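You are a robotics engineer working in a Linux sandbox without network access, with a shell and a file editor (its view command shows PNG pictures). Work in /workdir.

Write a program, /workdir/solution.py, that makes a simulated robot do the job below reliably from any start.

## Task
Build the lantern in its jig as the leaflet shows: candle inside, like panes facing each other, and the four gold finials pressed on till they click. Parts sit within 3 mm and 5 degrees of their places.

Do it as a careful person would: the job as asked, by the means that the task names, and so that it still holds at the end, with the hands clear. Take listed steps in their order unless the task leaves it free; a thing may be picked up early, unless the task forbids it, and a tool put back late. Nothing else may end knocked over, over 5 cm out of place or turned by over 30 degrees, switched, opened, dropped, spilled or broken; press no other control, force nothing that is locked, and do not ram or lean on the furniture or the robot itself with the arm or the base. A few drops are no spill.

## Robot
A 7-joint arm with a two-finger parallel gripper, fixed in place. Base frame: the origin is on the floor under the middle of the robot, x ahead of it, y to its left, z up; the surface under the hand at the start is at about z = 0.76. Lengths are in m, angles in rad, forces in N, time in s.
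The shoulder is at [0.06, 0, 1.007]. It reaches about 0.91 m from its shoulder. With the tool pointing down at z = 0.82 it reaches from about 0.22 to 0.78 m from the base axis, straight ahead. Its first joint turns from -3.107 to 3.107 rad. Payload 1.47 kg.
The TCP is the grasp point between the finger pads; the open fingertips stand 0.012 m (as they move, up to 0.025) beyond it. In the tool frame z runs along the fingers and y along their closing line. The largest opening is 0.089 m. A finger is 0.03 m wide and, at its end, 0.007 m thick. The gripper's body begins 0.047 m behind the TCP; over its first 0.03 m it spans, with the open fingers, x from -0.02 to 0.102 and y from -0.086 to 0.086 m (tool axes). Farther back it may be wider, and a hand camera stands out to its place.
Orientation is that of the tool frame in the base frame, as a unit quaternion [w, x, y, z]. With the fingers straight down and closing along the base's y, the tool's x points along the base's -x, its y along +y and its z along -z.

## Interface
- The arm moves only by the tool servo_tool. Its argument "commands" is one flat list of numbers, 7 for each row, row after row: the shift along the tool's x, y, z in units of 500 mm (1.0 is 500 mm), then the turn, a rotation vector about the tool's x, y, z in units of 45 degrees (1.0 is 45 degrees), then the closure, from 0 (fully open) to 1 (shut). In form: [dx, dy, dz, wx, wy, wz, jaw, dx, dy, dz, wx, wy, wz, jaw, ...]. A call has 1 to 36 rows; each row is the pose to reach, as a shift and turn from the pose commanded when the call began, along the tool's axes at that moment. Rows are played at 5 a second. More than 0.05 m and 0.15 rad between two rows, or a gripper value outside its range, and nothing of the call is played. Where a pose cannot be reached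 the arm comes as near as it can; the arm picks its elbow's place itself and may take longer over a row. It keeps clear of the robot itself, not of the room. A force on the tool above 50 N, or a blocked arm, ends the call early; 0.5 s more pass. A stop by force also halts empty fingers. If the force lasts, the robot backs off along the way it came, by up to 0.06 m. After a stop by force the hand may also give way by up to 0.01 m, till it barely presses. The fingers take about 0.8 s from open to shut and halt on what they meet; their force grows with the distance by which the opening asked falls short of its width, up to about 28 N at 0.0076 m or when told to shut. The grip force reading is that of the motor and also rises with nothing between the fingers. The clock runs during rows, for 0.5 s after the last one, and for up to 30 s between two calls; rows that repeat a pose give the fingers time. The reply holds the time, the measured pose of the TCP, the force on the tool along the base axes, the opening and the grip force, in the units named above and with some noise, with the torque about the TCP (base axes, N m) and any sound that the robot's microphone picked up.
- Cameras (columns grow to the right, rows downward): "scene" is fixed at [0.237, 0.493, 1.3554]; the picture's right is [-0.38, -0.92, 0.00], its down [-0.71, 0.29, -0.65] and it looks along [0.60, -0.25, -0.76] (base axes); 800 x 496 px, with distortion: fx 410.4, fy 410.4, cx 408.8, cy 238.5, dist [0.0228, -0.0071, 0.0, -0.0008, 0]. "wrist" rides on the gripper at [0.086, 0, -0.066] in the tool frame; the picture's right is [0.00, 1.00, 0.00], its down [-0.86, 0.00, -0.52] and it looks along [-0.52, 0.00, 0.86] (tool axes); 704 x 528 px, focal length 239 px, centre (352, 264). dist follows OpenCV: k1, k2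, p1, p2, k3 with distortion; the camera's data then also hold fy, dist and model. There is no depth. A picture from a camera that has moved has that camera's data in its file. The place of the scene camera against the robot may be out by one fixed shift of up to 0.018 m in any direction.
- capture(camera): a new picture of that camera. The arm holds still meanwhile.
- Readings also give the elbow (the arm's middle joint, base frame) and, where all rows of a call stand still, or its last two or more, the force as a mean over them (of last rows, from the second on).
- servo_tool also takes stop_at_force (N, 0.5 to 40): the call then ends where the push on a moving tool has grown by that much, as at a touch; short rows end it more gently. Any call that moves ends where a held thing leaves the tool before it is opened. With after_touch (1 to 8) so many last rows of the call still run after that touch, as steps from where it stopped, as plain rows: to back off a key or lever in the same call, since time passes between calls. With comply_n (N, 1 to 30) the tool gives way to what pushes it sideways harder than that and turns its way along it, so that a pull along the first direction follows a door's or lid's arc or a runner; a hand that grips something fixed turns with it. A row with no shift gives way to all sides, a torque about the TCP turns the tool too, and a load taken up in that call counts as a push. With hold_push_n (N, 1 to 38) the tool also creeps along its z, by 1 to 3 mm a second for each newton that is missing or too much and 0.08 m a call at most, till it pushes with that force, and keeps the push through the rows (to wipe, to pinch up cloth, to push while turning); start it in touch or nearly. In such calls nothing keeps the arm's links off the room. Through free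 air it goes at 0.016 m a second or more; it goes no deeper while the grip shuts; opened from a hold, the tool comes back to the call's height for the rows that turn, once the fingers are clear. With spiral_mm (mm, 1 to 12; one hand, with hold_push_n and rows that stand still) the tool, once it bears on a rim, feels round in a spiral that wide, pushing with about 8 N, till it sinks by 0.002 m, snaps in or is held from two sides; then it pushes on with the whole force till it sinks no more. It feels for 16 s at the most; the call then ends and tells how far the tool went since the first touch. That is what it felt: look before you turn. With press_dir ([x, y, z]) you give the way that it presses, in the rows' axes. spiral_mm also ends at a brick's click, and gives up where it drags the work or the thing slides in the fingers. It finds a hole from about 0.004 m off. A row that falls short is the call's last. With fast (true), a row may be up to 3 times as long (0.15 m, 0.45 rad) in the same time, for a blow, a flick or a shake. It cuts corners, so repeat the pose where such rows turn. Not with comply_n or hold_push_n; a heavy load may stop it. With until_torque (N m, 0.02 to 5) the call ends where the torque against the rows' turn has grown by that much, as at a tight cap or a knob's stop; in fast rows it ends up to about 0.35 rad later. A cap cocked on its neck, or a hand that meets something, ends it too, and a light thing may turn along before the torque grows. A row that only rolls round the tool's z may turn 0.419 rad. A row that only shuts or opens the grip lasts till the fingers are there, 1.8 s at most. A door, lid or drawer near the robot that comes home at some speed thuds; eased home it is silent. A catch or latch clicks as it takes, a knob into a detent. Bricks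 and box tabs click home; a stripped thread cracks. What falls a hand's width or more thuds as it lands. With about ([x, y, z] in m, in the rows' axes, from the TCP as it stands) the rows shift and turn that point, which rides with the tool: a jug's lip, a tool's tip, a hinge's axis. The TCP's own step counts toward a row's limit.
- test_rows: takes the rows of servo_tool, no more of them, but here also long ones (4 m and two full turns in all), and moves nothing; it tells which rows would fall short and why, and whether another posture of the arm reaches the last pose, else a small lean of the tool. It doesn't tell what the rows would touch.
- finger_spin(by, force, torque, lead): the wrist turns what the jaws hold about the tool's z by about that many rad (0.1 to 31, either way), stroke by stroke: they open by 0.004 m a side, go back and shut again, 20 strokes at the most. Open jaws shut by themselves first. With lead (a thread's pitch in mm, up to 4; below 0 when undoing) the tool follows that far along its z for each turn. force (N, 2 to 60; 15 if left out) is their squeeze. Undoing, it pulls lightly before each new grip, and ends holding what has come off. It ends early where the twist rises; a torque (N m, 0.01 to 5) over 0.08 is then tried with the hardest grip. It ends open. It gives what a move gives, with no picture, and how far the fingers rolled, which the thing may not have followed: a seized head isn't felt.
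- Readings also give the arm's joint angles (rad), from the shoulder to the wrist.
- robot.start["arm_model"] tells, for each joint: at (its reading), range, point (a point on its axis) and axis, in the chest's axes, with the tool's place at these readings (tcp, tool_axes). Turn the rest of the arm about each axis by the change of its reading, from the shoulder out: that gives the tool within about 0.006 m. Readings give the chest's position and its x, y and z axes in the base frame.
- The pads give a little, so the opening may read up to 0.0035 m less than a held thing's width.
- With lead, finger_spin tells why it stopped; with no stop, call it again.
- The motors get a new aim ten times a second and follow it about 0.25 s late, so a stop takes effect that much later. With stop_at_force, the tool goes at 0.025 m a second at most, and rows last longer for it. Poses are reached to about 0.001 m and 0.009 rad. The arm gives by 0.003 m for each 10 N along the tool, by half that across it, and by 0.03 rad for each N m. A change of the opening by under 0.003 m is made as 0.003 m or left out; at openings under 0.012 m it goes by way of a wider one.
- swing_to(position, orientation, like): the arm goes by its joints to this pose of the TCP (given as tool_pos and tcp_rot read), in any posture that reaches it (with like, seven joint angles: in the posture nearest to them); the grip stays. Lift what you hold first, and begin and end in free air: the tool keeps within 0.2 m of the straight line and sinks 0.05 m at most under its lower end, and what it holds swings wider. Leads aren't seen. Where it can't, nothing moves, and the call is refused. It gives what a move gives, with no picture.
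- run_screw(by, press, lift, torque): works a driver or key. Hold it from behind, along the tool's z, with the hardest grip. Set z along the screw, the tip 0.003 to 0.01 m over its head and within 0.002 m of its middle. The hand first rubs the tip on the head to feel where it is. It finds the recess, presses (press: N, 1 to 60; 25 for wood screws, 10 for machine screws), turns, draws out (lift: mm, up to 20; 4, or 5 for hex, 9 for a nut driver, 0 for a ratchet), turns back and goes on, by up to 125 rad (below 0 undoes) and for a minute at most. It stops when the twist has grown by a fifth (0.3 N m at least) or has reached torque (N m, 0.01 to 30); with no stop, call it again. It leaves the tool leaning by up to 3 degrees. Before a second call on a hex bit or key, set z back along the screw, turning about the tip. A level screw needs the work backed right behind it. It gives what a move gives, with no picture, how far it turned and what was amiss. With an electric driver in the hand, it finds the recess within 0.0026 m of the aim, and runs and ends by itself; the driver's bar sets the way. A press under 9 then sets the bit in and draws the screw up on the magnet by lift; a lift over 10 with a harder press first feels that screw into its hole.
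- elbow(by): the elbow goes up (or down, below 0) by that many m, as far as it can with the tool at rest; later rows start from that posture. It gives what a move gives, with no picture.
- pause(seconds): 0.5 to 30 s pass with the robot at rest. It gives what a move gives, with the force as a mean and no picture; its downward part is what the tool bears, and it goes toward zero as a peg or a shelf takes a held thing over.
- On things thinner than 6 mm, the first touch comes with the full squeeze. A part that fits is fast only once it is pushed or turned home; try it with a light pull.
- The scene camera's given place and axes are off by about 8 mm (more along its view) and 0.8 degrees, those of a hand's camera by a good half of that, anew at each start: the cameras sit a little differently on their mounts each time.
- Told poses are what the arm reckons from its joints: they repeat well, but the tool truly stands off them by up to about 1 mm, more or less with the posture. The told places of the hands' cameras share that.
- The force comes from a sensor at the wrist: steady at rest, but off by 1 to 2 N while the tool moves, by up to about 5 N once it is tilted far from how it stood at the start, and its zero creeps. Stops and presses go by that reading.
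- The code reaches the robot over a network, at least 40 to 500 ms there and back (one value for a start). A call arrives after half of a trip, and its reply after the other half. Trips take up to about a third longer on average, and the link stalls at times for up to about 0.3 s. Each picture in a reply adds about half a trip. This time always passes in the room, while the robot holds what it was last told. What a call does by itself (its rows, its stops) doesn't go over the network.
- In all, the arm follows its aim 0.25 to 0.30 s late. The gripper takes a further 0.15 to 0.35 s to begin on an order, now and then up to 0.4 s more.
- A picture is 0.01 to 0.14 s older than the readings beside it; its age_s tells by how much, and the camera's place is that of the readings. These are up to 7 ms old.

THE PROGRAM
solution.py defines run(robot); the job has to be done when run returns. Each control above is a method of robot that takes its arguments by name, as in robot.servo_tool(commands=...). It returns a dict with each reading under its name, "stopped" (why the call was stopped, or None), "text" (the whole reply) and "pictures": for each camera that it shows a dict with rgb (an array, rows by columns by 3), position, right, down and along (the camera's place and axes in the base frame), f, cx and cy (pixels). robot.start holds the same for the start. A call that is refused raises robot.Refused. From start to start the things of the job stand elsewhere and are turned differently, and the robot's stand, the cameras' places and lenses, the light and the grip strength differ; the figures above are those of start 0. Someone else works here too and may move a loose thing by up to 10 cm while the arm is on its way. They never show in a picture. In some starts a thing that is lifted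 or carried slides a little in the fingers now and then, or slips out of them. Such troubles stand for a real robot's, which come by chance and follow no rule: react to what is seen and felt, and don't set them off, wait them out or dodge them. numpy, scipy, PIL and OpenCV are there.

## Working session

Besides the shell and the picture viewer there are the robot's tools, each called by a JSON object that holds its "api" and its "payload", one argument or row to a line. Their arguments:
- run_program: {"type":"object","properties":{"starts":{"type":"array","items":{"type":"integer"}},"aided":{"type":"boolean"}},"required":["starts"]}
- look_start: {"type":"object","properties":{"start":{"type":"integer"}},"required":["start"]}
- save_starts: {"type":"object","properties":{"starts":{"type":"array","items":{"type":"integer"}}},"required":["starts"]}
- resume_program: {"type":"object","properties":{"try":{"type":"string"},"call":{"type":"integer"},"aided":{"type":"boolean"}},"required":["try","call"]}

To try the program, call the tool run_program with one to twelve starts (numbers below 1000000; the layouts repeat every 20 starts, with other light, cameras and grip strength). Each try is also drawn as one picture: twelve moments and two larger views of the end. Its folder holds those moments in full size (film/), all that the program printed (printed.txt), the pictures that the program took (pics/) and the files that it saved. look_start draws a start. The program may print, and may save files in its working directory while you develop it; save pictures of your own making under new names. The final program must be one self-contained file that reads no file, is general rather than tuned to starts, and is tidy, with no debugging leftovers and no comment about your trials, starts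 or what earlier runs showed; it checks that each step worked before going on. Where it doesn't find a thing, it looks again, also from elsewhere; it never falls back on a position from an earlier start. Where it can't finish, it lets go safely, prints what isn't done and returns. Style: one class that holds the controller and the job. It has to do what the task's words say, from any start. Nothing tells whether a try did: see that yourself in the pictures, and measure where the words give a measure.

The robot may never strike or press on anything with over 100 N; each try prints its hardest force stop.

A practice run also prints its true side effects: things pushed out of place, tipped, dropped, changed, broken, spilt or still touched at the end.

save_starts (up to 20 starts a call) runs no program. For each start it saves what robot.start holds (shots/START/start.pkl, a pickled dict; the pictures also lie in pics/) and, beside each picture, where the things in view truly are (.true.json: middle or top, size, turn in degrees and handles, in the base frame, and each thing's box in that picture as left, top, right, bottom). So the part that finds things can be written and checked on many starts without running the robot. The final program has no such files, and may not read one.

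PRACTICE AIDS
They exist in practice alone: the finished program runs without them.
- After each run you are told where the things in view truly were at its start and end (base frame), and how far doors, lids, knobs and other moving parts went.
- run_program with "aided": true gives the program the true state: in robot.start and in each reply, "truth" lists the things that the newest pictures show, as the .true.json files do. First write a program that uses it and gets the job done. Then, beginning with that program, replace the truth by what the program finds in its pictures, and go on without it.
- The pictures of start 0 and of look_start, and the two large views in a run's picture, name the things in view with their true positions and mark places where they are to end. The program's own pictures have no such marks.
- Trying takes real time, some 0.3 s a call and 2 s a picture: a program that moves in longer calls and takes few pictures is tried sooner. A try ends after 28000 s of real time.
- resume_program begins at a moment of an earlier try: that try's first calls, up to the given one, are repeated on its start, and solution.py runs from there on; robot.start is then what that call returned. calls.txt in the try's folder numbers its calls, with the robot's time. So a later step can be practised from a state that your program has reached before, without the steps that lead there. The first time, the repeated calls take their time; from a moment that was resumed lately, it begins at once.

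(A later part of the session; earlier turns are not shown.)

```bash
cd /workdir && sed -n 1,420p part_b.py
```

```text
# ---------------------------------------------------------------------------------------------- the job

PLAY = 20 * MM        # how much wider than a part the fingers open
LOOK = 65 * MM        # how far from its grip a part is looked at
PAD = 12 * MM         # the middle of the finger pads, beyond the TCP
EDGEWAYS = 86 * MM    # a pane's width between the fingers when it is held by its edges
SLIDES = np.arange(-10, 50) * MM
JIGGLE = np.array((1, 2, 1, 0, -1, -2, -1, 0)) * MM
NUDGES = np.array([(0, 0), (0, 1.2), (0, -1.2), (1.5, 0), (-1.5, 0), (0, 0), (0, 2.4), (0, -2.4),
                   (3, 0), (-3, 0), (4.5, 0), (-4.5, 0)]) * MM
ELBOW_UP = [0.0, -0.2, 0.0, 1.9, 0.0, 1.4, 0.0]
FOOT_LOOKOUTS = ((0.46, 0.0), (0.46, 0.25), (0.46, -0.25), (0.34, 0.0), (0.58, 0.0))
SURVEY_VIEWS = ((-0.16, 0.36), (-0.08, 0.24), (-0.12, 0.12), (-0.12, -0.12), (-0.08, -0.24), (-0.16, -0.36))
CALIBRATION_VIEWS = (   # place from the foot, yaw and roll
    ((0, 0, 0.13), 0, 0), ((-0.04, 0.06, 0.15), 0, 0.35), ((-0.04, -0.06, 0.15), 0, -0.35),
    ((0.02, 0.02, 0.13), -QUARTER, 0), ((0.03, 0.04, 0.13), -2.4, 0),
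    ((-0.02, -0.02, 0.13), QUARTER, 0), ((0.03, -0.04, 0.13), 2.4, 0))


class Mishap(Exception):
    """Something went wrong with one part, which may be tried again."""


class GiveUp(Exception):
    """The job cannot go on."""


@dataclass(eq=False)
class Part:
    shape: Shape
    pose: np.ndarray

    @property
    def solids(self):
        return [carry(self.pose, solid) for solid in self.shape.solids]

    @property
    def fallen(self):
        return tilt(self.pose) > 1 * DEG


@dataclass(eq=False)
class Load:
    """A part as it is held, or is to be held, in the fingers."""
    shape: Shape
    gripped: np.ndarray     # its pose in the tool frame when it is taken
    width: float            # its width between the fingers
    source: np.ndarray      # where it is taken from
    seat: np.ndarray        # where it goes
    slide: float = 0.0      # how far it has slid down since

    @property
    def pose(self):
        return self.gripped @ pose((0, 0, -self.slide))

    def tool_at(self, placed):
        """The tool pose that brings it to this pose."""
        return placed @ inverse(self.pose)


def standing_grips(shape):
    """Ways to hold a part that stands, each as its cost, the tool's pose on the part and the width held."""
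    return [(2 * lean, backed_off(hand((0, 0, shape.grip - PAD), 0, lean), PAD), shape.width)
            for lean in np.arange(0, 31, 10) * DEG]


def fallen_grips(shape):
    """Ways to hold a part that has fallen: at any lean and depth at which the pads cover some of its middle line."""
    line = grid((0,), (0,), np.arange(*shape.hold, MM))
    choices = grid(np.arange(-90, 91, 15) * DEG, np.linspace(*shape.hold, 5), np.arange(-7, 14, 4) * MM)
    grips = []
    for yaw, width in [(0, shape.width)] + [(QUARTER, EDGEWAYS)] * (shape in PANES):
        for lean, height, depth in choices:
            tips = hand((0, 0, height), yaw, lean) @ pose((0, 0, depth))
            across, _, along = carry(inverse(tips), line).T
            covered = np.sum((np.abs(across) < 14 * MM) & (along < -0.5 * MM) & (along > -33 * MM))
            if covered > 5:
                grips.append((10 / covered + 0.3 * abs(lean), backed_off(tips, finger_reach(width)), width))
    return grips


def opening_for(width):
    return min(width + PLAY, FULL_OPENING)


class LanternBuilder:
    """Drives the arm and builds the lantern."""

    def __init__(self, robot):
        self.robot = robot
        self.reading = robot.start
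        self.tool = told_pose(robot.start)
        self.opening = FULL_OPENING
        self.correction = np.eye(4)
        self.white = None
        self.foot = upright((0.5, 0, 0.76 - TABLE_LEVEL), 0)
        self.loose = []
        self.built = []
        self.load = None
        self.clicks = 0
        self.steps_left = list(STEPS)

    # ------------------------------------------------------------------------------------------ moving

    def commands(self, rows):
        steps = [inverse(self.tool) @ row for row in rows]
        closure = 1 - self.opening / FULL_OPENING
        return np.ravel([np.r_[step[:3, 3] / 0.5, rotvec(step) / (45 * DEG), closure] for step in steps]).tolist()

    def play(self, path, touch=None):
        """Runs the tool through these poses. Tells whether it met the force `touch` on the way."""
        options = {"stop_at_force": touch} if touch else {}
        while path:
            count = 36 if abs(bearing(path[-1]) - bearing(self.tool)) < 2 else 20
            rows, path = path[:count], path[count:]
            self.reading = self.robot.servo_tool(commands=self.commands(rows), **options)
            self.clicks += any(sound in str(self.reading.get("heard")) for sound in ("snap", "click"))
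            self.tool, reached, stop = rows[-1], told_pose(self.reading), self.reading["stopped"]
            if stop and "as was asked" in stop:
                self.tool = at_height(min(rows, key=lambda row: apart(row, reached)), reached[2, 3])
                return True
            if stop or apart(self.tool, reached) > 0.025:
                self.tool = reached
                raise Mishap(stop or "the arm fell short")
        return False

    def move(self, goal, step=0.04, settle=0):
        self.play(straight_path(self.tool, goal, step) + [goal] * settle)

    def lower(self, by, touch, step=1 * MM):
        """Goes straight down. Tells whether it touched something."""
        return self.play(straight_path(self.tool, raised(self.tool, -by), step), touch)

    def set_opening(self, opening):
        self.opening = min(opening, FULL_OPENING)
        self.play([self.tool] * 5)

    def safe_level(self, hanging):
        """The height of the TCP at which what hangs this far below it passes over everything."""
        tops = [solid[:, 2].max() for part in self.loose + self.built for solid in part.solids]
        return max(tops + [self.foot[2, 3] + 0.118]) + max(hanging, 0.04) + 0.015

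    def overhead(self, tool, goal):
        """The pose over this one from which it is safe to go to the goal; a load gets room to slide, within reach."""
        points, rooms = hand_points(self.opening), (0,)
        if self.load:
            points = np.vstack([points] + Part(self.load.shape, self.load.pose).solids)
            rooms = 0.03, 0.015, 0
        level = self.safe_level(max(np.max(points @ -end[2, :3]) for end in (tool, goal)))
        poses = [at_height(tool, max(tool[2, 3], level + room)) for room in rooms]
        return next((above for above in poses if stretch(above) < FULL_STRETCH), poses[-1])

    def cross(self, goal):
        """Goes up and across, to the safe pose over the goal."""
        for above in (self.overhead(self.tool, goal), self.overhead(goal, self.tool)):
            if apart(above, self.tool) > 3 * MM or np.linalg.norm(rotvec(inverse(above) @ self.tool)) > DEG:
                self.move(above)

    def travel(self, goal):
        """Goes up, across and down to the goal."""
        self.cross(goal)
        self.move(goal, settle=2)

    # ------------------------------------------------------------------------------------------ looking

    def look(self):
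        data = self.robot.capture(camera="wrist")["pictures"]["wrist"]
        picture = make_picture(data, self.correction, self.reading["grip_width"], self.white)
        self.tool = picture.tool
        return picture

    def find_foot(self):
        """Finds the foot and calibrates the hand camera on it."""
        lookouts = [hand((x, y, 1.13), 0, 15 * DEG) for x, y in FOOT_LOOKOUTS]
        self.reading = self.robot.swing_to(position=lookouts[0][:3, 3].tolist(),
                                           orientation=quaternion(lookouts[0]), like=ELBOW_UP)
        self.tool = told_pose(self.reading)
        for lookout in lookouts:
            self.move(at_height(self.tool, lookout[2, 3]))
            self.move(lookout, settle=2)
            score, plate = find_plate(self.look(), self.foot[2, 3], 0)
            if score > 0.7 and self.calibrate(plate):
                return
        raise GiveUp("the lantern's foot is not to be found")

    def calibrate(self, plate):
        """Measures the foot and the hand camera's place together. Tells whether the plate is the foot."""
        poses = [hand(plate[:3, 3] + offset, yaw) @ pose(turn=(roll, 0, 0)) for offset, yaw, roll in CALIBRATION_VIEWS]
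        self.cross(poses[0])
        pictures = []
        for goal in poses:
            self.move(goal, settle=2)
            pictures.append(self.look())
        correction, foot, share = fit_camera(pictures, plate)
        if share < 0.7:
            return False
        self.correction, self.foot, self.white = correction, foot, measure_white(pictures, foot)
        return True

    def view(self, picture, hiding):
        """The picture with a mask of what neither the gripper nor these parts cover."""
        return picture, clear_view(picture, [solid for part in hiding for solid in part.solids])

    def view_of_lost(self, picture, shape):
        """The picture with a mask of where a lost part may show: beside the known ones, or before unlike ones."""
        known = self.loose + self.built + [Part(FOOT, self.foot)] * (shape is FRAME)
        before = self.view(picture, [part for part in known if part.shape.colour == shape.colour])[1]
        before *= cv2.dilate(tint(picture, shape.colour), np.ones((5, 5))) > 0.7
        return picture, np.maximum(self.view(picture, known)[1], before)

    def survey(self, shift):
        """Pictures from all along the board."""
        pictures = []
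        for forward, sideways in SURVEY_VIEWS:
            self.travel(hand(carry(self.foot, (forward + shift, sideways, 0.24)), heading(self.foot), 20 * DEG))
            pictures.append(self.look())
        return pictures

    def list_parts(self):
        """Finds the parts that stand waiting on the board."""
        views = [self.view(picture, []) for picture in self.survey(0)]
        for shape, needed in Counter(shape for shape, _ in self.steps_left).items():
            self.loose += [Part(shape, placed) for placed in find_parts(views, shape, self.foot)[:needed]]

    def search(self, shape):
        """Searches for a lost part of this shape, whether it stands or lies, and lists it."""
        self.opening = FULL_OPENING
        for shift in (0, 0.08):
            views = [self.view_of_lost(picture, shape) for picture in self.survey(shift)]
            standing = [carry(placed, shape.middle) for placed in find_parts(views, shape, self.foot)]
            for spot in standing[:2] + colour_spots(views, shape, self.foot):
                if self.examine(shape, spot):
                    return

    def examine(self, shape, spot):
        """Looks at a spot from three sides. Tells whether a part of this shape is there, and lists it."""
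        views = []
        for yaw in (-1.6, 0, 1.6):
            vantage = hand(spot + (0, 0, 0.06 + np.ptp(shape.solids[0]) / 2), yaw)
            while clearance(carry(vantage, hand_points(self.opening)), self.loose + self.built) < 0.015:
                vantage = raised(vantage, 0.01)
            self.travel(vantage)
            views.append(self.view_of_lost(self.look(), shape))
        fit = fit_fallen(views, shape, spot)
        if fit.share < 0.55:
            return False
        self.loose.append(Part(shape, settle_pose(views, shape, fit.pose)))
        return True

    # ------------------------------------------------------------------------------------------ planning

    def awkwardness(self, tool, part, opening):
        """A cost for a tool pose at a part: the wrist's twist, the arm's stretch and the nearness of other things."""
        yaw, local = bearing(tool), hand_points(opening)
        if abs(yaw) > 2.5 or abs(yaw - np.arctan2(tool[1, 3], tool[0, 3])) > 2.7 or tool[2, 2] > 0.05:
            return np.inf
        points, bench = carry(tool, local), Part(BENCH, self.foot)
        fingers = local[:, 2] > -0.03
        if not (clearance(points[fingers], [bench]) and clearance(points[~fingers] - (0, 0, 0.025), [bench])):
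            return np.inf
        gap = clearance(points, self.loose + self.built + [Part(FOOT, self.foot)])
        if min(gap, clearance(points[~fingers], [part])) < 1 * MM:
            return np.inf
        reach = max(stretch(tool), stretch(at_height(tool, self.safe_level(part.shape.hang))))
        undercut = points[:, 2].min() < part.solids[0][:, 2].min()
        return (0.1 * abs(yaw) + 1 + tool[2, 2] + undercut + 200 * max(reach - FULL_STRETCH, 0)
                + 3 * np.exp(-gap / 0.005))

    def in_reach(self, load):
        """Whether the arm can go from here to the load's source and on to its seat."""
        ends = load.tool_at(load.source), load.tool_at(raised(load.seat, load.shape.entry))
        above = [at_height(end, max(end[2, 3], self.safe_level(load.shape.hang))) for end in ends]
        stops = self.tool, above[0], ends[0], above[0], above[1], ends[1]
        rows = [row for leg in zip(stops, stops[1:]) for row in straight_path(*leg, 1)[::-6][::-1]]
        return "short" not in self.robot.test_rows(commands=self.commands(rows))["text"]

    def plan(self, part, seat):
        """Chooses how to hold a part, and how to count its own and its seat's turn. None if there is no way."""
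        shape = part.shape
        turns = [upright((0, 0, 0), 2 * np.pi * k / shape.turns) for k in range(shape.turns)]
        sources, seats = ([placed @ turn for turn in turns] for placed in (part.pose, seat))
        if part.fallen and shape in PANES:
            sources += [source @ pose(2 * shape.middle, (np.pi, 0, 0)) for source in sources]
        plans = []
        for cost, grip, width in (fallen_grips if part.fallen else standing_grips)(shape):
            ends, let_go = [], 0.75 * shape.leeway if width == EDGEWAYS else 0
            for options, height in ((sources, 0), (seats, let_go)):
                if cost < np.inf:
                    placings = [Part(shape, raised(placed, height)) for placed in options]
                    costs = [self.awkwardness(held.pose @ grip, held, opening_for(width)) for held in placings]
                    cost += min(costs)
                    ends.append(options[np.argmin(costs)])
            if cost < np.inf:
                plans.append((cost, Load(shape, inverse(grip), width, *ends)))
        plans.sort(key=lambda plan: plan[0])
        return next((load for _, load in plans[:40] if not part.fallen or self.in_reach(load)), None)

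    # ------------------------------------------------------------------------------------------ picking

    def pick(self, shape, seat):
        """Takes a loose part of this shape for the seat: a fallen one if it can, or else the nearest."""
        parts = [part for part in self.loose if part.shape is shape]
        if len(parts) < sum(other is shape for other, _ in self.steps_left):
            self.search(shape)
            parts = [part for part in self.loose if part.shape is shape]
        for part in sorted(parts, key=lambda part: (not part.fallen, np.linalg.norm(part.pose[:2, 3]))):
            self.loose.remove(part)
            load = self.plan(part, seat)
            if load:
                self.opening = opening_for(load.width)
                load.source = self.measure_fallen(load) if part.fallen else self.measure(load)
                return self.take(load, load.source)
            self.loose.append(part)
        raise GiveUp(f"the {shape.name} cannot be taken as it lies" if parts else f"no {shape.name} is to be found")

    def measure(self, load):
        """The pose of a standing part from close by."""
        shape, placed, vantage = load.shape, load.source, inverse(load.gripped)
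        if shape in PANES:      # seen face-on
            outward = np.sign(placed[:2, 1] @ placed[:2, 3])
            vantage = hand((0, -outward * 15 * MM, 90 * MM), outward * QUARTER, 10 * DEG)
        for _ in range(3):
            self.travel(raised(placed @ vantage, LOOK))
            fit = fit_standing([self.view(self.look(), [])], shape, placed)
            if fit.share < 0.42:
                break
            if apart(fit.pose, placed) < 5 * MM:
                return fit.pose
            placed = fit.pose
        raise Mishap(f"the {shape.name} is not where it was")

    def measure_fallen(self, load):
        """The pose of a fallen part, put right across the fingers by a look from close by."""
        tool = load.tool_at(load.source)
        self.travel(backed_off(tool, LOOK))
        view = self.view_of_lost(self.look(), load.shape)
        fit = fit_shape([view], load.shape, load.source, (0, 2 * MM, 0, 0, 0, 0), tool, (4, 2))
        if fit.share < 0.25:
            raise Mishap(f"the {load.shape.name} is not where it was")
        return fit.pose

    def take(self, load, placed):
        """Closes the fingers round the part at this pose, from close by, and lifts it out of its holder."""
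        goal = load.tool_at(placed)
        self.move(backed_off(goal, LOOK), settle=1)
        if self.play(straight_path(self.tool, goal, 4 * MM), touch=6) and apart(self.tool, goal) > 2.5 * MM:
            raise Mishap(f"the fingers met something on their way round the {load.shape.name}")
        self.set_opening(0)
        off_centre = (inverse(self.look().tool) @ placed - load.pose)[:3, 3]
        self.load = replace(load, gripped=shifted(load.pose, off_centre * (1, 0, 1)), slide=0.0)
        self.check_grip()
        self.move(raised(self.tool, 0.03), step=7 * MM)
        self.check_grip()

    def grips(self):
        """Whether the fingers stand as far apart as the load is wide."""
        return max(self.load.width - 3.6 * MM, 1 * MM) < self.reading["grip_width"] < self.load.width + 3 * MM

    def check_grip(self):
        if not self.grips():
            raise Mishap(f"the {self.load.shape.name} is not in the fingers")

    def carried(self):
        return Part(self.load.shape, self.tool @ self.load.pose)

    def watch_load(self):
        """Takes a picture and follows the load in it: down the fingers, and across them. Returns the picture."""
        load, shape = self.load, self.load.shape
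        self.check_grip()
        picture = self.look()
        slid = [self.tool @ load.gripped @ pose((0, 0, -slide)) for slide in SLIDES]
        pivot = shifted(slid[0], carry(self.tool, (0, 0, PAD)) - slid[0][:3, 3])
        views = [self.view(picture, [])]
        if shape is FRAME or load.width == EDGEWAYS:    # its face shows, which tells its whole pose
            spread = (1 * MM, 1 * MM, 3 * MM, 0.5 * DEG, 0.5 * DEG, 0.5 * DEG)
            fit = best_fit(fit_shape(views, shape, guess, spread, pivot) for guess in slid[10::10])
        else:
            if shape not in PANES:                      # a pane is seen edge-on, so its slide is left to touch
                load.slide = SLIDES[coverage([(picture, clear_view(picture, margin=0))], shape, slid).argmax()]
            spread = (0, 0.5 * MM, 0, 0.5 * DEG, 0, 1 * DEG if shape in PANES else 0)
            fit = fit_shape(views, shape, self.carried().pose, spread, pivot, (3, 2))
        if fit.share > 0.25:
            load.gripped = inverse(self.tool) @ fit.pose @ pose((0, 0, load.slide))
        return picture

    # ------------------------------------------------------------------------------------------ placing

    def sight(self, picture):
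        """The load's seat as this picture shows it, by the foot or, once that is on, the top frame."""
        frame = next((part for part in self.built if part.shape is FRAME), None)
        if frame:
            mark = frame
            hiding = frame.solids[1:] + [part.solids[0] for part in self.built if part.shape is FINIAL]
        else:
            mark = Part(FOOT, self.foot)
            hiding = [solid for part in self.loose + self.built for solid in part.solids]
        views = [(picture, clear_view(picture, hiding + self.carried().solids))]
        fit = fit_shape(views, mark.shape, mark.pose, standing_spread(FOOT, 1 * MM), reaches=(4, 2))
        return fit.pose @ inverse(mark.pose) @ self.load.seat if fit.share > 0.5 else self.load.seat

    def line_up(self, nudge, height):
        """Brings the load to this height right over its seat. Returns the seat as last seen."""
        for _ in range(4):
            site = self.sight(self.watch_load())
            wanted = site @ pose((*nudge, height))
            error = inverse(wanted) @ self.carried().pose
            self.move(self.load.tool_at(wanted), step=0.01, settle=1)
            if np.linalg.norm(error[:2, 3]) < 1 * MM and np.linalg.norm(rotvec(error)) < 1 * DEG:
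                break
        return site

    def height_over(self, site):
        return self.carried().pose[2, 3] - site[2, 3]

    def descend(self, site, height, step):
        """Lowers the load to this height over the site. Tells whether it touched something on the way."""
        left = self.height_over(site) - height
        return left > 1 * MM and self.lower(left, touch=5, step=step)
```

```bash
cd /workdir && sed -n 420,600p part_b.py; sed -n 300,345p part_a.py
```

```text
        return left > 1 * MM and self.lower(left, touch=5, step=step)

    def feed_pane(self, site):
        """Jiggles a pane into its grooves and feeds it down."""
        if not self.descend(site, self.load.shape.entry - 12 * MM, 1 * MM):
            self.play([shifted(self.tool, aside * site[:3, 1]) for aside in JIGGLE])
            self.descend(site, -10 * MM, 3 * MM)

    def insert(self, nudges):
        """Lowers the load into its seat by touch; where it is held up, tries again with the next of the nudges."""
        shape, seat = self.load.shape, self.load.seat
        hover = shape.entry + shape.hover
        self.cross(self.load.tool_at(raised(seat, hover)))
        self.move(self.tool, settle=1)
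        self.watch_load()
        self.descend(seat, hover, 4 * MM)
        for nudge in nudges:
            self.move(raised(self.tool, hover - self.height_over(seat)), step=0.01, settle=1)
            site = self.line_up(nudge, hover)
            if shape in PANES:
                self.feed_pane(site)
            else:
                self.descend(site, -10 * MM, 1 * MM)
            if self.height_over(site) > shape.leeway:
                self.watch_load()
            if self.height_over(site) <= shape.leeway:
                return Part(shape, site)
        raise GiveUp(f"the {shape.name} does not go into its place")

    def release(self):
        self.load = None
        self.set_opening(self.reading["grip_width"] + 0.75 * PLAY)
        self.move(raised(self.tool, LOOK), settle=2)

    def wedges(self, pane):
        """Looks from above whether the pane has missed a groove, so that a post beside it leans."""
        self.travel(hand(carry(self.foot, (-0.06, 0, 0.175)), heading(self.foot), 20 * DEG))
        view = self.view(self.look(), [part for part in self.built if part.shape in PANES] + [pane])
        posts = [part.pose for part in self.built if part.shape is POST and apart(part.pose, pane.pose) < 0.06]
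        return any(tilt(climb([view], POST, post, (0, 0, 0, 2 * DEG, 2 * DEG, 0))) > 2.4 * DEG for post in posts)

    def shows(self, part):
        """Whether a picture from here shows the part at its place."""
        shape = part.shape
        view = self.view(self.look(), [other for other in self.built if other.shape is POST and shape in PANES])
        fit = fit_shape([view], shape, part.pose, standing_spread(shape, 2 * MM), reaches=(5, 2))
        error = inverse(part.pose) @ fit.pose
        return (fit.share > (0.6 if shape is FRAME else 0.3)
                and np.linalg.norm(error[:3, 3]) < 3.5 * MM and abs(heading(error)) < 4 * DEG)

    def confirm(self, part):
        """Looks for the part at its place, if need be from two more sides."""
        if self.shows(part):
            return True
        for sideways in (0.07, -0.07):
            self.travel(hand(part.pose[:3, 3] + (-0.03, sideways, part.shape.grip + LOOK), 0))
            if self.shows(part):
                return True
        return False

    def put_in(self):
        """Inserts the load and lets go. A pane that turns out to be wedged is drawn out and inserted again."""
        nudges = iter(NUDGES)
        while True:
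            source, part = self.load.source, self.insert(nudges)
            self.release()
            if part.shape not in PANES or not self.wedges(part):
                break
            load = self.plan(part, part.pose)
            self.opening = opening_for(load.width)
            self.travel(raised(load.tool_at(load.source), LOOK))
            self.take(replace(load, source=source), load.source)
            self.move(raised(self.tool, part.shape.entry), step=0.01)
        if not self.confirm(part):
            raise Mishap(f"the {part.shape.name} does not show in its place")
        return part

    def press_home(self, finial, clicks):
        """Presses a finial down with the shut fingertips till there have been more than so many clicks."""
        tip = finial.solids[0][:, 2].max() + finger_reach(0)
        above = at_height(hand(finial.pose[:3, 3], bearing(self.tool)), tip + 8 * MM)
        self.set_opening(0)
        self.move(at_height(above, self.tool[2, 3]))
        self.move(above)
        if not self.lower(14 * MM, touch=3):
            raise Mishap("the finial is not on its pin")
        free = self.reading["wrist_force"][2]
        for depth in (6 * MM,) + (2 * MM,) * 9:
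            if self.clicks > clicks or self.reading["wrist_force"][2] - free > 32:
                break
            self.move(raised(self.tool, -depth), step=1 * MM)
        self.move(above, step=5 * MM)
        if self.clicks == clicks:
            raise GiveUp("a finial does not click")

    # ------------------------------------------------------------------------------------------ the steps

    def mount(self, shape, place):
        """Fetches a part of this shape and puts it in its place on the foot."""
        part, clicks = Part(shape, self.foot @ place), self.clicks
        for attempt in range(6):
            try:
                if not self.load and not (attempt and self.confirm(part)):  # a lost part may have fallen into place
                    self.pick(shape, part.pose)
                if self.load:
                    part = self.put_in()
                if shape is FINIAL:
                    self.press_home(part, clicks)
                self.built.append(part)
                return
            except Mishap as mishap:
                print(f"Trying again: {mishap}.")
                self.recover()
        raise GiveUp(f"the {shape.name} went wrong again and again")

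    def recover(self):
        """Takes the hand up after a mishap; fingers that do not hold their load as they should let go first."""
        if self.load and not self.grips():
            self.set_opening(max(self.reading["grip_width"], self.load.width) + 0.75 * PLAY)
            self.load = None
        self.cross(self.tool)

    def let_go(self):
        """Puts back what the fingers still hold and takes the hand up."""
        if self.load:
            self.cross(self.load.tool_at(self.load.source))
            self.descend(self.load.source, -0.03, 2 * MM)
            self.release()
        self.move(raised(self.overhead(self.tool, self.tool), 0.03))

    def build(self):
        troubles = GiveUp, Mishap, self.robot.Refused
        try:
            self.find_foot()
            self.list_parts()
            while self.steps_left:
                self.mount(*self.steps_left[0])
                self.steps_left.pop(0)
            print("The lantern is built.")
        except troubles as trouble:
            print(f"Stopped: {trouble}. Not done: {', '.join(shape.name for shape, _ in self.steps_left)}.")
        try:
            self.let_go()
        except troubles as trouble:
            print(f"The hand could not be taken clear: {trouble}.")


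def run(robot):
    LanternBuilder(robot).build()

def read(image, pixels):
    """Bilinear values of an image at these pixels; beyond its border they are zero."""
    flat = pixels.reshape(-1, 2).astype(np.float32)
    rows = -(-len(flat) // 1024)
    values = cv2.remap(image, np.resize(flat, (rows, 1024, 2)), None, cv2.INTER_LINEAR)
    return values.reshape(rows * 1024, -1)[:len(flat)].reshape(pixels.shape[:-1] + image.shape[2:])


def tint(picture, colour):
    """How well each pixel matches one of the kit's colours, from 0 to 1."""
    if colour not in picture.tints:
        rgb = (cv2.GaussianBlur(picture.rgb, (0, 0), 0.6) + 2) / picture.white
        measures = np.log(rgb[..., 0] / rgb[..., 1]), np.log(rgb[..., 2] / rgb[..., 1]), rgb.mean(2)
        match = 1.0
        for measure, (low, high) in zip(measures, COLOURS[colour]):
            match = match * np.clip(np.minimum(measure - low, high - measure) / 0.06 + 0.5, 0, 1)
        picture.tints[colour] = match.astype(np.float32)
    return picture.tints[colour]


def paint(mask, picture, solid, value):
    """Fills the pixels of the mask that a convex solid (base frame) covers in the picture."""
    corners = np.round(16 * np.clip(project(picture, solid), -2000, 2000)).astype(np.int32)
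    cv2.fillConvexPoly(mask, cv2.convexHull(corners), value, shift=4)


def clear_view(picture, solids=(), margin=3):
    """A mask of the pixels that neither the gripper nor these convex solids (base frame) cover."""
    height, width = picture.rgb.shape[:2]
    mask = np.zeros((height, width), np.uint8)
    mask[3:int(0.9 * height), 3:width - 3] = 1
    for solid in [carry(picture.tool, piece) for piece in finger_solids(picture.opening)] + list(solids):
        paint(mask, picture, solid, 0)
    return cv2.erode(mask, np.ones((2 * margin + 1,) * 2, np.uint8)).astype(np.float32)


def coverage(views, shape, poses):
    """For each pose, how much more of the shape's colour than of other colours its body would cover."""
    scores = np.zeros(len(poses))
    for picture, mask in views:
        evidence = (tint(picture, shape.colour) - 0.4) * mask
        for index, placed in enumerate(poses):
            body = np.zeros(mask.shape, np.uint8)
            for solid, value in zip(shape.solids, (1, 0)):
                paint(body, picture, carry(placed, solid), value)
```

```bash
cd /workdir && cat part_dev.py part_drop.py part_main.py mk.sh mkres.py rp.py lg.py; ls runs | tail -20; ls runs/020_start64
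```

```text
# ================================================================= DEV ONLY
import pickle as _pk, time as _time, traceback as _tb
_LOG = open('log.txt', 'w')
def _log(*a):
    print(*a, file=_LOG); _LOG.flush()
np.set_printoptions(precision=1, suppress=True, linewidth=200)
class _Rec:
    def __init__(s, robot):
        s.r = robot; s.start = robot.start; s.Refused = robot.Refused; s.calls = []; s.truth = robot.start.get('truth'); s.t = 0; s.pic = 0; s.states = []
    def __getattr__(s, name):
        def call(**kw):
            o = getattr(s.r, name)(**kw)
            if name == 'capture':
                s.truth = o.get('truth'); s.pic = len(s.calls) + 1
            light = dict(o); light['pictures'] = {c: {k: v for k, v in d.items() if k != 'rgb'} for c, d in (o.get('pictures') or {}).items()}
            s.calls.append((name, kw, light)); s.t = o.get('t', s.t)
            if o.get('heard') or (o.get('stopped') and 'as was asked' not in o['stopped']):
                _log('   !!!', len(s.calls), o.get('heard'), o.get('stopped'), o.get('tool_pos'), o.get('wrist_force'))
            return o
        return call
_OFF = {'candle': .032, 'post': .0525, 'pink pane': .048, 'blue pane': .048, 'top frame': .022, 'finial': .0105}
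def _err(b, shape, P):
    T = [t for t in (b.robot.truth or []) if all(w in t['name'] for w in shape.name.split())]
    if not T: return ''
    c = carry(P, (0, 0, _OFF[shape.name])); t = min(T, key=lambda t: np.linalg.norm(t['centre'] - c))
    return f"ERR {(c - t['centre']) * 1e3} true yaw {t['yaw']} tilt {t['tilt']}"
def _ps(P): return f"{P[:3, 3] * 1e3} {rotvec(P) / DEG}"
_fit = fit_shape
def fit_shape(views, shape, guess, spread, *a, **k):
    r = _fit(views, shape, guess, spread, *a, **k)
    if len(views) == 1 and k.get('reaches', a[1] if len(a) > 1 else None): _log(f'      fit {shape.name} d {_ps(inverse(guess) @ r.pose)} n {r.matched} s {r.share:.2f}')
    return r
_ff = fit_fallen
def fit_fallen(*a):
    r = _ff(*a); _log(f'      fallen n {r.matched} s {r.share:.2f} tilt {tilt(r.pose) / DEG:.0f}'); return r
_fc = fit_camera
def fit_camera(p, f):
    r = _fc(p, f); _log('   cam', _ps(r[0]), 'foot', _ps(r[1]), 'from', _ps(f), r[2]); return r
def _state(b):
    P = lambda L: [(p.shape.name, p.pose) for p in L]
    return dict(correction=b.correction, foot=b.foot, white=b.white, loose=P(b.loose), built=P(b.built), left=len(b.steps_left), opening=b.opening)
def _wrap(name, after, keep=False):
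    f = getattr(LanternBuilder, name)
    def g(b, *a, **k):
        if keep: b.robot.states.append((name, len(b.robot.calls), _state(b), [getattr(x, 'name', None) or (x if isinstance(x, np.ndarray) else (x.shape.name, x.pose)) for x in a]))
        t = _time.process_time(); r = f(b, *a, **k); t = _time.process_time() - t
        try: _log(f'[{len(b.robot.calls)} t{b.robot.t:.0f} p{b.robot.pic}] {name}', after(b, r, *a), f'cpu {t:.0f}' if t > 3 else '')
        except Exception: _log(_tb.format_exc())
        return r
    setattr(LanternBuilder, name, g)
def _pl(b, L, part, seat):
    if not L: return f'==== {part.shape.name} NO PLAN'
    a, z = L.tool_at(L.source), L.tool_at(L.seat)
    return f'==== {part.shape.name} lean {np.arcsin(np.clip(z[2, 0], -1, 1)) / DEG:.0f} pick {bearing(a) / DEG:.0f} place {bearing(z) / DEG:.0f}' + (f' FALLEN pick tilt {180 - tilt(a) / DEG:.0f} w {L.width * 1e3:.0f} tcp {inverse(L.gripped)[:3, 3] * 1e3}' if part.fallen else '')
_wrap('list_parts', lambda b, r, *a: ''.join(f'\n     {p.shape.name} {_ps(inverse(b.foot) @ p.pose)} {_err(b, p.shape, p.pose)}' for p in b.loose))
_wrap('plan', _pl, True)
_wrap('search', lambda b, r, *a: '', True)
_wrap('examine', lambda b, r, sh, spot: f'{r} spot {carry(inverse(b.foot), spot) * 1e3} ' + (f'tilt {tilt(b.loose[-1].pose) / DEG:.0f} {_err(b, sh, b.loose[-1].pose)}' if r else _err(b, sh, pose(spot - sh.middle))), True)
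_wrap('measure', lambda b, r, L: f"{_err(b, L.shape, r)} joints {b.reading['joint angles']}")
_wrap('measure_fallen', lambda b, r, L: f"{_err(b, L.shape, r)} joints {b.reading['joint angles']}")
_wrap('take', lambda b, r, *a: f"w {b.reading['grip_width']}")
_wrap('watch_load', lambda b, r: f"slide {b.load.slide * 1e3:.0f} {_ps(b.load.pose @ pose(turn=(np.pi, 0, 0)))} {_err(b, b.load.shape, b.carried().pose)}")
_wrap('descend', lambda b, r, site, h, st: f"h {b.height_over(site) * 1e3:.1f} F {b.reading['wrist_force']} T {b.reading['torque']}" + (' STUCK' if r and b.height_over(site) > .0035 else ''))
_wrap('wedges', lambda b, r, *a: f'{r} true tilts ' + str([t['tilt'] for t in (b.robot.truth or []) if 'post' in t['name']]))
_wrap('recover', lambda b, r, *a: '')
_wrap('shows', lambda b, r, part: f"{r} {_err(b, part.shape, part.pose)}")
_wrap('press_home', lambda b, r, *a: '')
_wrap('let_go', lambda b, r, *a: '')
_print = print
def print(*a, **k):
    _print(*a, **k)
    if 'file' not in k: _log('>>>', *a)
def run(robot):
    rec = _Rec(robot); t = _time.time()
    try: _main(LanternBuilder(rec))
    finally:
        _pk.dump(rec.calls, open('calls.pkl', 'wb')); _pk.dump(rec.states, open('states.pkl', 'wb')); print('calls', len(rec.calls), 't', rec.t, 'real', round(_time.time() - t))
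import os as _os
_R = np.random.default_rng(int.from_bytes(_os.urandom(4), 'little'))
_DROP = {'n': 0, 'which': set()}
_cross = LanternBuilder.cross
def _dcross(b, goal):
    step = 14 - len(b.steps_left)
    if b.load and step in _DROP['which'] and apart(goal, b.tool) > .02:
        _DROP['which'].discard(step)
        a, z = b.overhead(b.tool, goal), b.overhead(goal, b.tool)
        path = straight_path(b.tool, a, .04) + straight_path(a, z, .04)
        k = int(_R.integers(2, len(path) + 1)); b.play(path[:k]); keep = b.opening
        b.opening = b.load.width + .008; b.play([b.tool] * 8); b.opening = 0; b.play([b.tool] * 4)
        _log(f'DROP step {step} {b.load.shape.name} at {carry(inverse(b.foot), b.tool[:3, 3]) * 1e3}')
        b.check_grip()
    _cross(b, goal)
LanternBuilder.cross = _dcross
_mount = LanternBuilder.mount
def _dmount(b, shape, place):
    dropped = (14 - len(b.steps_left)) in _DROP['which']
    try:
        _mount(b, shape, place)
        if dropped: _log('RESULT ok', shape.name)
    except GiveUp as e:
        _log('RESULT fail', shape.name, e)
        if b.load: b.let_go()
        if shape is FRAME or (shape is POST and len(b.steps_left) == 10): raise
        b.steps_left = b.steps_left
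LanternBuilder.mount = _dmount
def _main(b):
    _DROP['which'] = set(WHICH); b.steps_left = list(STEPS)
    pop = b.steps_left
    try:
        b.find_foot(); b.list_parts()
        while b.steps_left and _DROP['which']:
            b.mount(*b.steps_left[0]); b.steps_left.pop(0)
    except (GiveUp, Mishap) as e: print('stop', e)
def _main(b): b.build()
#!/bin/bash
cd /workdir; if [ "$1" = final ]; then cat part_a.py part_b.py > solution.py; else cat part_a.py part_b.py part_dev.py ${1:-part_main.py} > solution.py; fi
python -m py_compile solution.py && wc -l solution.py
"""mkres.py run nbuilt [extra code]: dev main that restores the state of a recorded run"""
from rp import *
r=Run(sys.argv[1]); n=int(sys.argv[2]); code=sys.argv[3] if len(sys.argv)>3 else ''
w=measure_white([r.pic(i) for i in r.caps[1:8]],r.foot)
open('part_res.py','w').write(f'''
def _main(b):
    b.correction=np.array({r.c.tolist()}); b.foot=np.array({r.foot.tolist()}); b.white=np.array({w.tolist()})
    b.opening=b.reading['grip_width']; b.find_foot=lambda: None
    b.built=[Part(s,b.foot@p) for s,p in STEPS[:{n}]]; b.steps_left=list(STEPS[{n}:])
    {code}
    b.build()
''')
"""offline helpers on a recorded run"""
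import pickle,cv2,numpy as np,re,sys,time
from part_a import *
from mont import mont,crop
np.set_printoptions(linewidth=200,suppress=True,precision=2)
class Run:
    def __init__(s,name):
        s.name=name; s.calls=pickle.load(open(f'runs/{name}/calls.pkl','rb'))
        s.caps=[i+1 for i,c in enumerate(s.calls) if c[0]=='capture']
        import glob; s.files=dict(zip(s.caps,sorted(glob.glob(f'runs/{name}/pics/*_wrist.png'),key=lambda f:int(f.split('/')[-1].split('_')[0]))[1:]))
        s.c=np.eye(4); s.white=None
        ps=[s.pic(i) for i in s.caps[1:8]]
        sc,P=find_plate(s.pic(s.caps[0]),.822,0)
        s.c,s.foot,s.share=fit_camera(ps,P)
        pts=carry(s.foot,grid((-.035,.035),np.linspace(-.035,.035,9),(0,)))
        s.white=measure_white(ps,s.foot)
    def rgb(s,i): return np.ascontiguousarray(cv2.imread(s.files[i])[:,:,::-1])
    def reading(s,i): return [c[2] for c in s.calls[:i] if 'grip_width' in c[2]][-1]
    def pic(s,i):
        d=dict(s.calls[i-1][2]['pictures']['wrist']); d['rgb']=s.rgb(i)
        return make_picture(d,s.c,s.reading(i)['grip_width'],s.white)
    def truth(s,i):
        K={'battery candle':(CANDLE,.032),'grooved post':(POST,.0525),'pink lantern pane':(PINK,.048),'blue lantern pane':(BLUE,.048),'lantern top frame':(FRAME,.022),'gilt finial':(FINIAL,.0105),'lantern foot':(FOOT,-.011)}
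        return [(K[t['name']][0],upright(np.array(t['centre'])-[0,0,K[t['name']][1]+.001],t['yaw']*DEG)) for t in s.calls[i-1][2].get('truth',[]) if t['name'] in K]
    def near(s,i,shape):
        p=s.pic(i); return min([P for k,P in s.truth(i) if k is shape],key=lambda P:apart(P,p.tool))
def draw(p,shape,placed,mask=None,k=4,half=(60,90),gamma=.6,reach=2):
    c=project(p,carry(placed,np.vstack(shape.solids))).mean(0)
    x0,y0=int(np.clip(c[0]-half[0],0,704-2*half[0])),int(np.clip(c[1]-half[1],0,528-2*half[1]))
    if mask is None: mask=clear_view(p)
    rgb=(255*(p.rgb/255)**gamma); rgb[...,2]+=40*(1-mask)
    im=crop(rgb.clip(0,255).astype(np.uint8),(x0,y0,x0+2*half[0],y0+2*half[1]),k).copy()
    f=lambda q:tuple(int(v) for v in np.round((q-(x0,y0)+.5)*k-.5))
    for col,s in shape.outlines:
        pts,n=outline(p,placed,s)
        for q in project(p,carry(placed,pts)): cv2.circle(im,f(q),1,(255,0,0),-1)
    if shape.rim is not None:
        for q in project(p,carry(placed,shape.rim[:,:3])): cv2.circle(im,f(q),1,(255,0,0),-1)
    pairs,_=match_edges(p,mask,shape,placed,reach)
    for q in pairs[:,3:5]: cv2.circle(im,f(q),1,(0,255,0),-1)
    return im
def chroma(p,px):
    v=read(((cv2.GaussianBlur(p.rgb,(0,0),.6)+2)/p.white).astype(np.float32),px)
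    return np.log(v[:,0]/v[:,1]),np.log(v[:,2]/v[:,1]),v.mean(1)
import sys,re,glob,numpy as np
for d in sorted(glob.glob(f'runs/{sys.argv[1]}_start*')):
    L=open(d+'/log.txt').read().split('\n'); cur=''; out=[]; me={}; we={}
    for l in L:
        if '====' in l: cur=l.split('====')[1].strip()
        k=cur.split(' lean')[0].split()[-1] if cur else ''
        if 'STUCK' in l: out.append(f'   {cur}: '+l[:110])
        m=re.search(r'slide (\d+)',l)
        if m and int(m[1])>0: out.append(f'   {cur}: '+l[:130])
        if '!!!' in l and 'snap' not in l: out.append(f'   {cur}: '+l[:200])
        if 'shows False' in l or 'recover' in l or 'Traceback' in l: out.append(f'   {cur}: '+l[:100])
        m=re.search(r'ERR \[(.*?)\]',l)
        if m and ' measure' in l: me.setdefault(k,[]).append(np.array(m[1].split(),float))
        if m and ' watch_load' in l: we.setdefault(k,[]).append(np.array(m[1].split(),float))
    print(d,'measure',{k:float(np.abs(np.array(v)[:,:2]).max()) for k,v in me.items()},'held',{k:float(np.abs(np.array(v)[:,:2]).max()) for k,v in we.items()})
    print('\n'.join(out[:int(sys.argv[2]) if len(sys.argv)>2 else 12]))
013_start51
014_start42
015_start42
016_start42
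017_start52
017_start53
017_start54
017_start55
017_start56
017_start57
017_start58
017_start59
017_start60
017_start61
017_start62
017_start63
018_start59
019_start59
020_start64
020_start65
calls.pkl
calls.txt
film
film.png
log.txt
pics
printed.txt
solution.py
states.pkl
```

```bash
cd /workdir && grep -v "^      fit\|watch_load\|descend" runs/020_start64/log.txt | cut -c1-220 | head -150
```

```text
   cam [2.2 3.4 5.9] [ 0.2 -0.3  0. ] foot [468.4  70.  820.6] [0.  0.  0.2] from [472.  72. 822.] [0. 0. 0.] 1.0
[40 t57 p40] list_parts 
     candle [-74.6 175.3 -22. ] [ 0.  0. -0.] ERR [-1.9  0.1 -1.4] true yaw -90.0 tilt 0
     post [ 41.3 365.5  -8. ] [ 0.   0.  -0.3] ERR [-1.7 70.6 -0.9] true yaw -90.0 tilt 0
     post [-33.9 365.3  -8. ] [ 0.   0.  -0.5] ERR [-1.9  0.2 -0.9] true yaw -90.0 tilt 0
     post [-34.1 295.8  -8. ] [0.  0.  0.1] ERR [-1.8  0.6 -0.9] true yaw -90.0 tilt 0
     post [ 41.1 295.4  -8. ] [ 0.   0.  -1.8] ERR [-1.6  0.5 -0.9] true yaw -90.0 tilt 0
     pink pane [  19.6 -294.   -22. ] [ 0.  0. 90.] ERR [-0.9  1.1 -1.4] true yaw -90.0 tilt 0
     pink pane [  79.5 -173.8  -22. ] [ 0.   0.  89.4] ERR [-1.5  1.5 -1.4] true yaw -90.0 tilt 0
     blue pane [  79.3 -293.9  -22. ] [ 0.   0.  89.8] ERR [-1.3  1.4 -1.4] true yaw -90.0 tilt 0
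     blue pane [  19.9 -173.7  -22. ] [ 0.   0.  89.6] ERR [-1.1  1.3 -1.4] true yaw -90.0 tilt 0
     top frame [ 45.7 175.2 -14. ] [ 0.   0.  89.9] ERR [-1.6  0.4 -1.4] true yaw -90.0 tilt 0
     finial [ -50.3 -139.7  -14. ] [ 0.  0. -0.] ERR [-1.4  0.1 -0.9] true yaw -90.0 tilt 0
     finial [ -49.9 -201.9  -14. ] [ 0.  0. -0.] ERR [-0.8 -0.1 -0.9] true yaw -90.0 tilt 0
     finial [ -50.2 -325.3  -14. ] [ 0.  0. -0.] ERR [-0.6  0.5 -0.9] true yaw -90.0 tilt 0
     finial [ -50.4 -264.   -14. ] [ 0.  0. -0.] ERR [-1.1 -0.2 -0.9] true yaw -90.0 tilt 0 cpu 9
[40 t57 p40] plan ==== candle lean 0 pick 0 place 0 
[43 t73 p43] measure ERR [-0.8  0.  -1.4] true yaw -90.0 tilt 0 joints [0.138, -0.103, 0.483, 2.351, 0.058, 0.883, 0.583] 
[48 t83 p47] take w 0.038 
   !!! 50 thud, thud None [0.4381, 0.1403, 1.0235] [-0.1, 0.0, 0.2]
DROP step 0 candle at [-30.2  70.6 203. ]
>>> Trying again: the candle is not in the fingers.
[52 t92 p47] recover  
[53 t92 p53] shows False ERR [ 472.4 -456.   814.6] true yaw -2.0 tilt 0 
[56 t95 p56] shows False ERR [ 472.4 -456.   814.6] true yaw -2.0 tilt 0 
[60 t99 p60] shows False ERR [ 472.4 -456.   814.6] true yaw -2.0 tilt 0 
      fallen n 22 s 0.12 tilt 95
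[90 t142 p90] examine False spot [ 214.  -192.   -52.5] ERR [ 687.1 -647.2  745.1] true yaw -2.0 tilt 0 
      fallen n 61 s 0.29 tilt 96
[103 t170 p103] examine False spot [234.6 133.4 -46.5] ERR [ 706.4 -321.7  751.2] true yaw -2.0 tilt 0 
      fallen n 6 s 0.05 tilt 145
[114 t191 p114] examine False spot [131.5 -12.   94. ] ERR [ 603.9 -467.5  891.6] true yaw -2.0 tilt 0 
      fallen n 22 s 0.11 tilt 65
[143 t238 p143] examine False spot [ 220.7 -188.7  -50.4] ERR [ 693.8 -643.9  747.2] true yaw -2.0 tilt 0 
>>> Trying again: the arm fell short.
[152 t259 p148] recover  
[153 t259 p153] shows False ERR [ 472.4 -456.   814.6] true yaw -2.0 tilt 0 
[157 t264 p157] shows False ERR [ 472.4 -456.   814.6] true yaw -2.0 tilt 0 
[161 t269 p161] shows False ERR [ 472.4 -456.   814.6] true yaw -2.0 tilt 0 
      fallen n 23 s 0.12 tilt 102
[191 t315 p191] examine False spot [ 214.9 -192.   -52. ] ERR [ 688.  -647.2  745.6] true yaw -2.0 tilt 0 
      fallen n 0 s 0.00 tilt 99
[202 t336 p202] examine False spot [131.5 -12.   94. ] ERR [ 603.9 -467.5  891.6] true yaw -2.0 tilt 0 
      fallen n 67 s 0.32 tilt 87
[214 t360 p214] examine False spot [235.  132.  -44.9] ERR [ 706.9 -323.1  752.8] true yaw -2.0 tilt 0 
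      fallen n 19 s 0.10 tilt 104
[244 t406 p244] examine False spot [ 221.5 -189.5  -50.7] ERR [ 694.5 -644.6  747. ] true yaw -2.0 tilt 0 
      fallen n 59 s 0.29 tilt 81
[257 t432 p257] examine False spot [240.9 140.9 -51.4] ERR [ 712.7 -314.2  746.2] true yaw -2.0 tilt 0 
>>> Trying again: the arm fell short.
[259 t438 p257] recover  
[260 t438 p260] shows False ERR [ 472.4 -456.   814.6] true yaw -2.0 tilt 0 
[263 t443 p263] shows False ERR [ 472.4 -456.   814.6] true yaw -2.0 tilt 0 
[267 t447 p267] shows False ERR [ 472.4 -456.   814.6] true yaw -2.0 tilt 0 
      fallen n 15 s 0.07 tilt 32
[297 t490 p297] examine False spot [ 212.3 -194.6  -53.7] ERR [ 685.4 -649.8  743.9] true yaw -2.0 tilt 0 
      fallen n 5 s 0.24 tilt 96
[308 t510 p308] examine False spot [132.  -14.   93.3] ERR [ 604.4 -469.5  891. ] true yaw -2.0 tilt 0 
      fallen n 57 s 0.28 tilt 72
[320 t534 p320] examine False spot [234.  131.6 -43. ] ERR [ 705.9 -323.6  754.7] true yaw -2.0 tilt 0 
      fallen n 18 s 0.11 tilt 144
[350 t579 p350] examine False spot [ 221.1 -189.4  -50.5] ERR [ 694.2 -644.5  747.1] true yaw -2.0 tilt 0 
      fallen n 52 s 0.25 tilt 95
[363 t605 p363] examine False spot [240.7 137.1 -51.6] ERR [ 712.6 -318.   746. ] true yaw -2.0 tilt 0 cpu 3
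>>> Trying again: the arm fell short.
[365 t612 p363] recover  
[366 t612 p366] shows False ERR [ 472.4 -456.   814.6] true yaw -2.0 tilt 0 
[369 t616 p369] shows False ERR [ 472.4 -456.   814.6] true yaw -2.0 tilt 0 
[373 t620 p373] shows False ERR [ 472.4 -456.   814.6] true yaw -2.0 tilt 0 
      fallen n 17 s 0.09 tilt 89
[403 t664 p403] examine False spot [ 220.2 -189.1  -52.5] ERR [ 693.3 -644.3  745.2] true yaw -2.0 tilt 0 
      fallen n 59 s 0.29 tilt 96
[416 t689 p416] examine False spot [234.7 132.7 -44.7] ERR [ 706.5 -322.4  752.9] true yaw -2.0 tilt 0 
      fallen n 6 s 0.03 tilt 27
[427 t710 p427] examine False spot [132.  -14.   93.3] ERR [ 604.4 -469.5  891. ] true yaw -2.0 tilt 0 
      fallen n 14 s 0.07 tilt 23
[456 t756 p456] examine False spot [ 221.5 -189.5  -50.7] ERR [ 694.5 -644.6  747. ] true yaw -2.0 tilt 0 
      fallen n 84 s 0.40 tilt 106
[469 t778 p469] examine False spot [239.7 134.  -51.1] ERR [ 711.5 -321.1  746.5] true yaw -2.0 tilt 0 
>>> Trying again: the arm fell short.
[471 t782 p469] recover  
[472 t782 p472] shows False ERR [ 472.4 -456.   814.6] true yaw -2.0 tilt 0 
[475 t786 p475] shows False ERR [ 472.4 -456.   814.6] true yaw -2.0 tilt 0 
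[479 t791 p479] shows False ERR [ 472.4 -456.   814.6] true yaw -2.0 tilt 0 
      fallen n 17 s 0.09 tilt 67
[509 t835 p509] examine False spot [ 222.1 -189.5  -50.8] ERR [ 695.2 -644.7  746.8] true yaw -2.0 tilt 0 
      fallen n 66 s 0.30 tilt 31
[522 t860 p522] examine False spot [237.7 132.9 -46.8] ERR [ 709.6 -322.2  750.8] true yaw -2.0 tilt 0 
      fallen n 2 s 0.12 tilt 14
[532 t878 p532] examine False spot [130. -15.  96.] ERR [ 602.4 -470.5  893.6] true yaw -2.0 tilt 0 
      fallen n 12 s 0.07 tilt 137
[561 t925 p561] examine False spot [ 222.9 -190.4  -50.2] ERR [ 696.  -645.5  747.5] true yaw -2.0 tilt 0 
      fallen n 81 s 0.39 tilt 107
[575 t949 p575] examine False spot [242.6 131.7 -49.9] ERR [ 714.4 -323.4  747.7] true yaw -2.0 tilt 0 
>>> Trying again: the arm fell short.
[577 t953 p575] recover  
RESULT fail candle the candle went wrong again and again
[577 t953 p575] plan ==== post lean 0 pick -90 place 0 
[580 t957 p580] measure ERR [-0.7  0.9 -0.9] true yaw -90.0 tilt 0 joints [2.768, -0.923, -1.511, 1.765, -0.929, 1.501, 2.955] 
[585 t967 p584] take w 0.016 
   !!! 587 thud None [0.491, 0.1939, 1.0824] [0.1, 0.2, 0.3]
DROP step 1 post at [ 23.  124.4 262.4]
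>>> Trying again: the post is not in the fingers.
[589 t977 p584] recover  
[590 t977 p590] shows False ERR [49.2  7.2 43.1] true yaw 63.0 tilt 90 
[593 t980 p593] shows False ERR [49.2  7.2 43.1] true yaw 63.0 tilt 90 
[597 t984 p597] shows False ERR [49.2  7.2 43.1] true yaw 63.0 tilt 90 
      fallen n 115 s 0.75 tilt 91
[627 t1024 p627] examine True spot [ 0.4 46.5 11.2] tilt 91 ERR [-0.2  0.5 -0. ] true yaw 63.0 tilt 90 
[627 t1024 p627] search  
[638 t1024 p627] plan ==== post lean -45 pick 72 place 90 FALLEN pick tilt 46 w 16 tcp [22.9  0.  96.9] 
[642 t1032 p642] measure_fallen ERR [-1.2  0.8 -0. ] true yaw 63.0 tilt 90 joints [1.171, -1.653, -1.485, 2.569, -1.025, 1.059, -0.764] 
[647 t1042 p646] take w 0.016 
[724 t1134 p724] shows True ERR [ 0.  -2.  -0.9] true yaw 90.0 tilt 0 
RESULT ok post
[724 t1134 p724] plan ==== post lean 0 pick -0 place 0 
>>> Trying again: the arm fell short.
[727 t1142 p724] recover  
[728 t1142 p728] shows False ERR [ -1.4 -95.8  -0.9] true yaw 90.0 tilt 0 
[731 t1146 p731] shows False ERR [ -1.4 -95.8  -0.9] true yaw 90.0 tilt 0 
[735 t1150 p735] shows False ERR [ -1.4 -95.8  -0.9] true yaw 90.0 tilt 0 
      fallen n 152 s 0.75 tilt 0
[765 t1193 p765] examine True spot [-32.7 365.7  42. ] tilt 0 ERR [-1.5 -0.3 -0.4] true yaw -90.0 tilt 0 
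[765 t1193 p765] search  
[765 t1193 p765] plan ==== post lean 0 pick -1 place 0 
[769 t1200 p769] measure ERR [-1.3 -0.1 -0.4] true yaw -90.0 tilt 0 joints [1.456, 0.442, -0.735, 1.59, 0.304, 1.225, 0.682] 
[774 t1210 p773] take w 0.016 
[789 t1238 p789] shows True ERR [-1.8 -0.1 -0.9] true yaw -90.0 tilt 0 
[789 t1238 p789] plan ==== post lean 0 pick -92 place 0 
[793 t1244 p793] measure ERR [-1.5  0.3 -0.9] true yaw -90.0 tilt 0 joints [1.417, 0.564, -0.965, 1.543, 0.473, 1.285, 1.991] 
[798 t1254 p797] take w 0.016 
   !!! 800 thud None [0.495, 0.3274, 1.0824] [-0.1, -0.2, 0.5]
DROP step 3 post at [ 28.2 256.7 262.1]
>>> Trying again: the post is not in the fingers.
[802 t1262 p797] recover  
[803 t1262 p803] shows False ERR [-97.8  -0.2  -0.9] true yaw 90.0 tilt 0 
[806 t1267 p806] shows False ERR [-97.8  -0.2  -0.9] true yaw 90.0 tilt 0 
[810 t1271 p810] shows False ERR [-97.8  -0.2  -0.9] true yaw 90.0 tilt 0 
      fallen n 114 s 0.63 tilt 0
[840 t1311 p840] examine True spot [ 27.5 259.1  42. ] tilt 0 ERR [-1.7  0.6 -0.4] true yaw -65.0 tilt 0 
[840 t1311 p840] search  
[840 t1311 p840] plan ==== post lean 0 pick 23 place 0 
[844 t1317 p844] measure ERR [-1.6  0.4 -0.4] true yaw -65.0 tilt 0 joints [1.185, 0.295, -0.609, 1.742, 0.18, 1.159, 0.126] 
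[849 t1327 p848] take w 0.016 
[864 t1354 p864] shows True ERR [-1.2 -0.5 -0.9] true yaw -90.0 tilt 0 
RESULT ok post
[864 t1354 p864] plan ==== post lean 0 pick -0 place 0 
[868 t1360 p868] measure ERR [-1.5 -0.  -0.9] true yaw -90.0 tilt 0 joints [1.136, 0.621, -0.548, 1.276, 0.316, 1.332, 0.602] 
[873 t1370 p872] take w 0.016 
[888 t1398 p888] shows True ERR [-0.3 -0.2 -0.9] true yaw -90.0 tilt 0 
```

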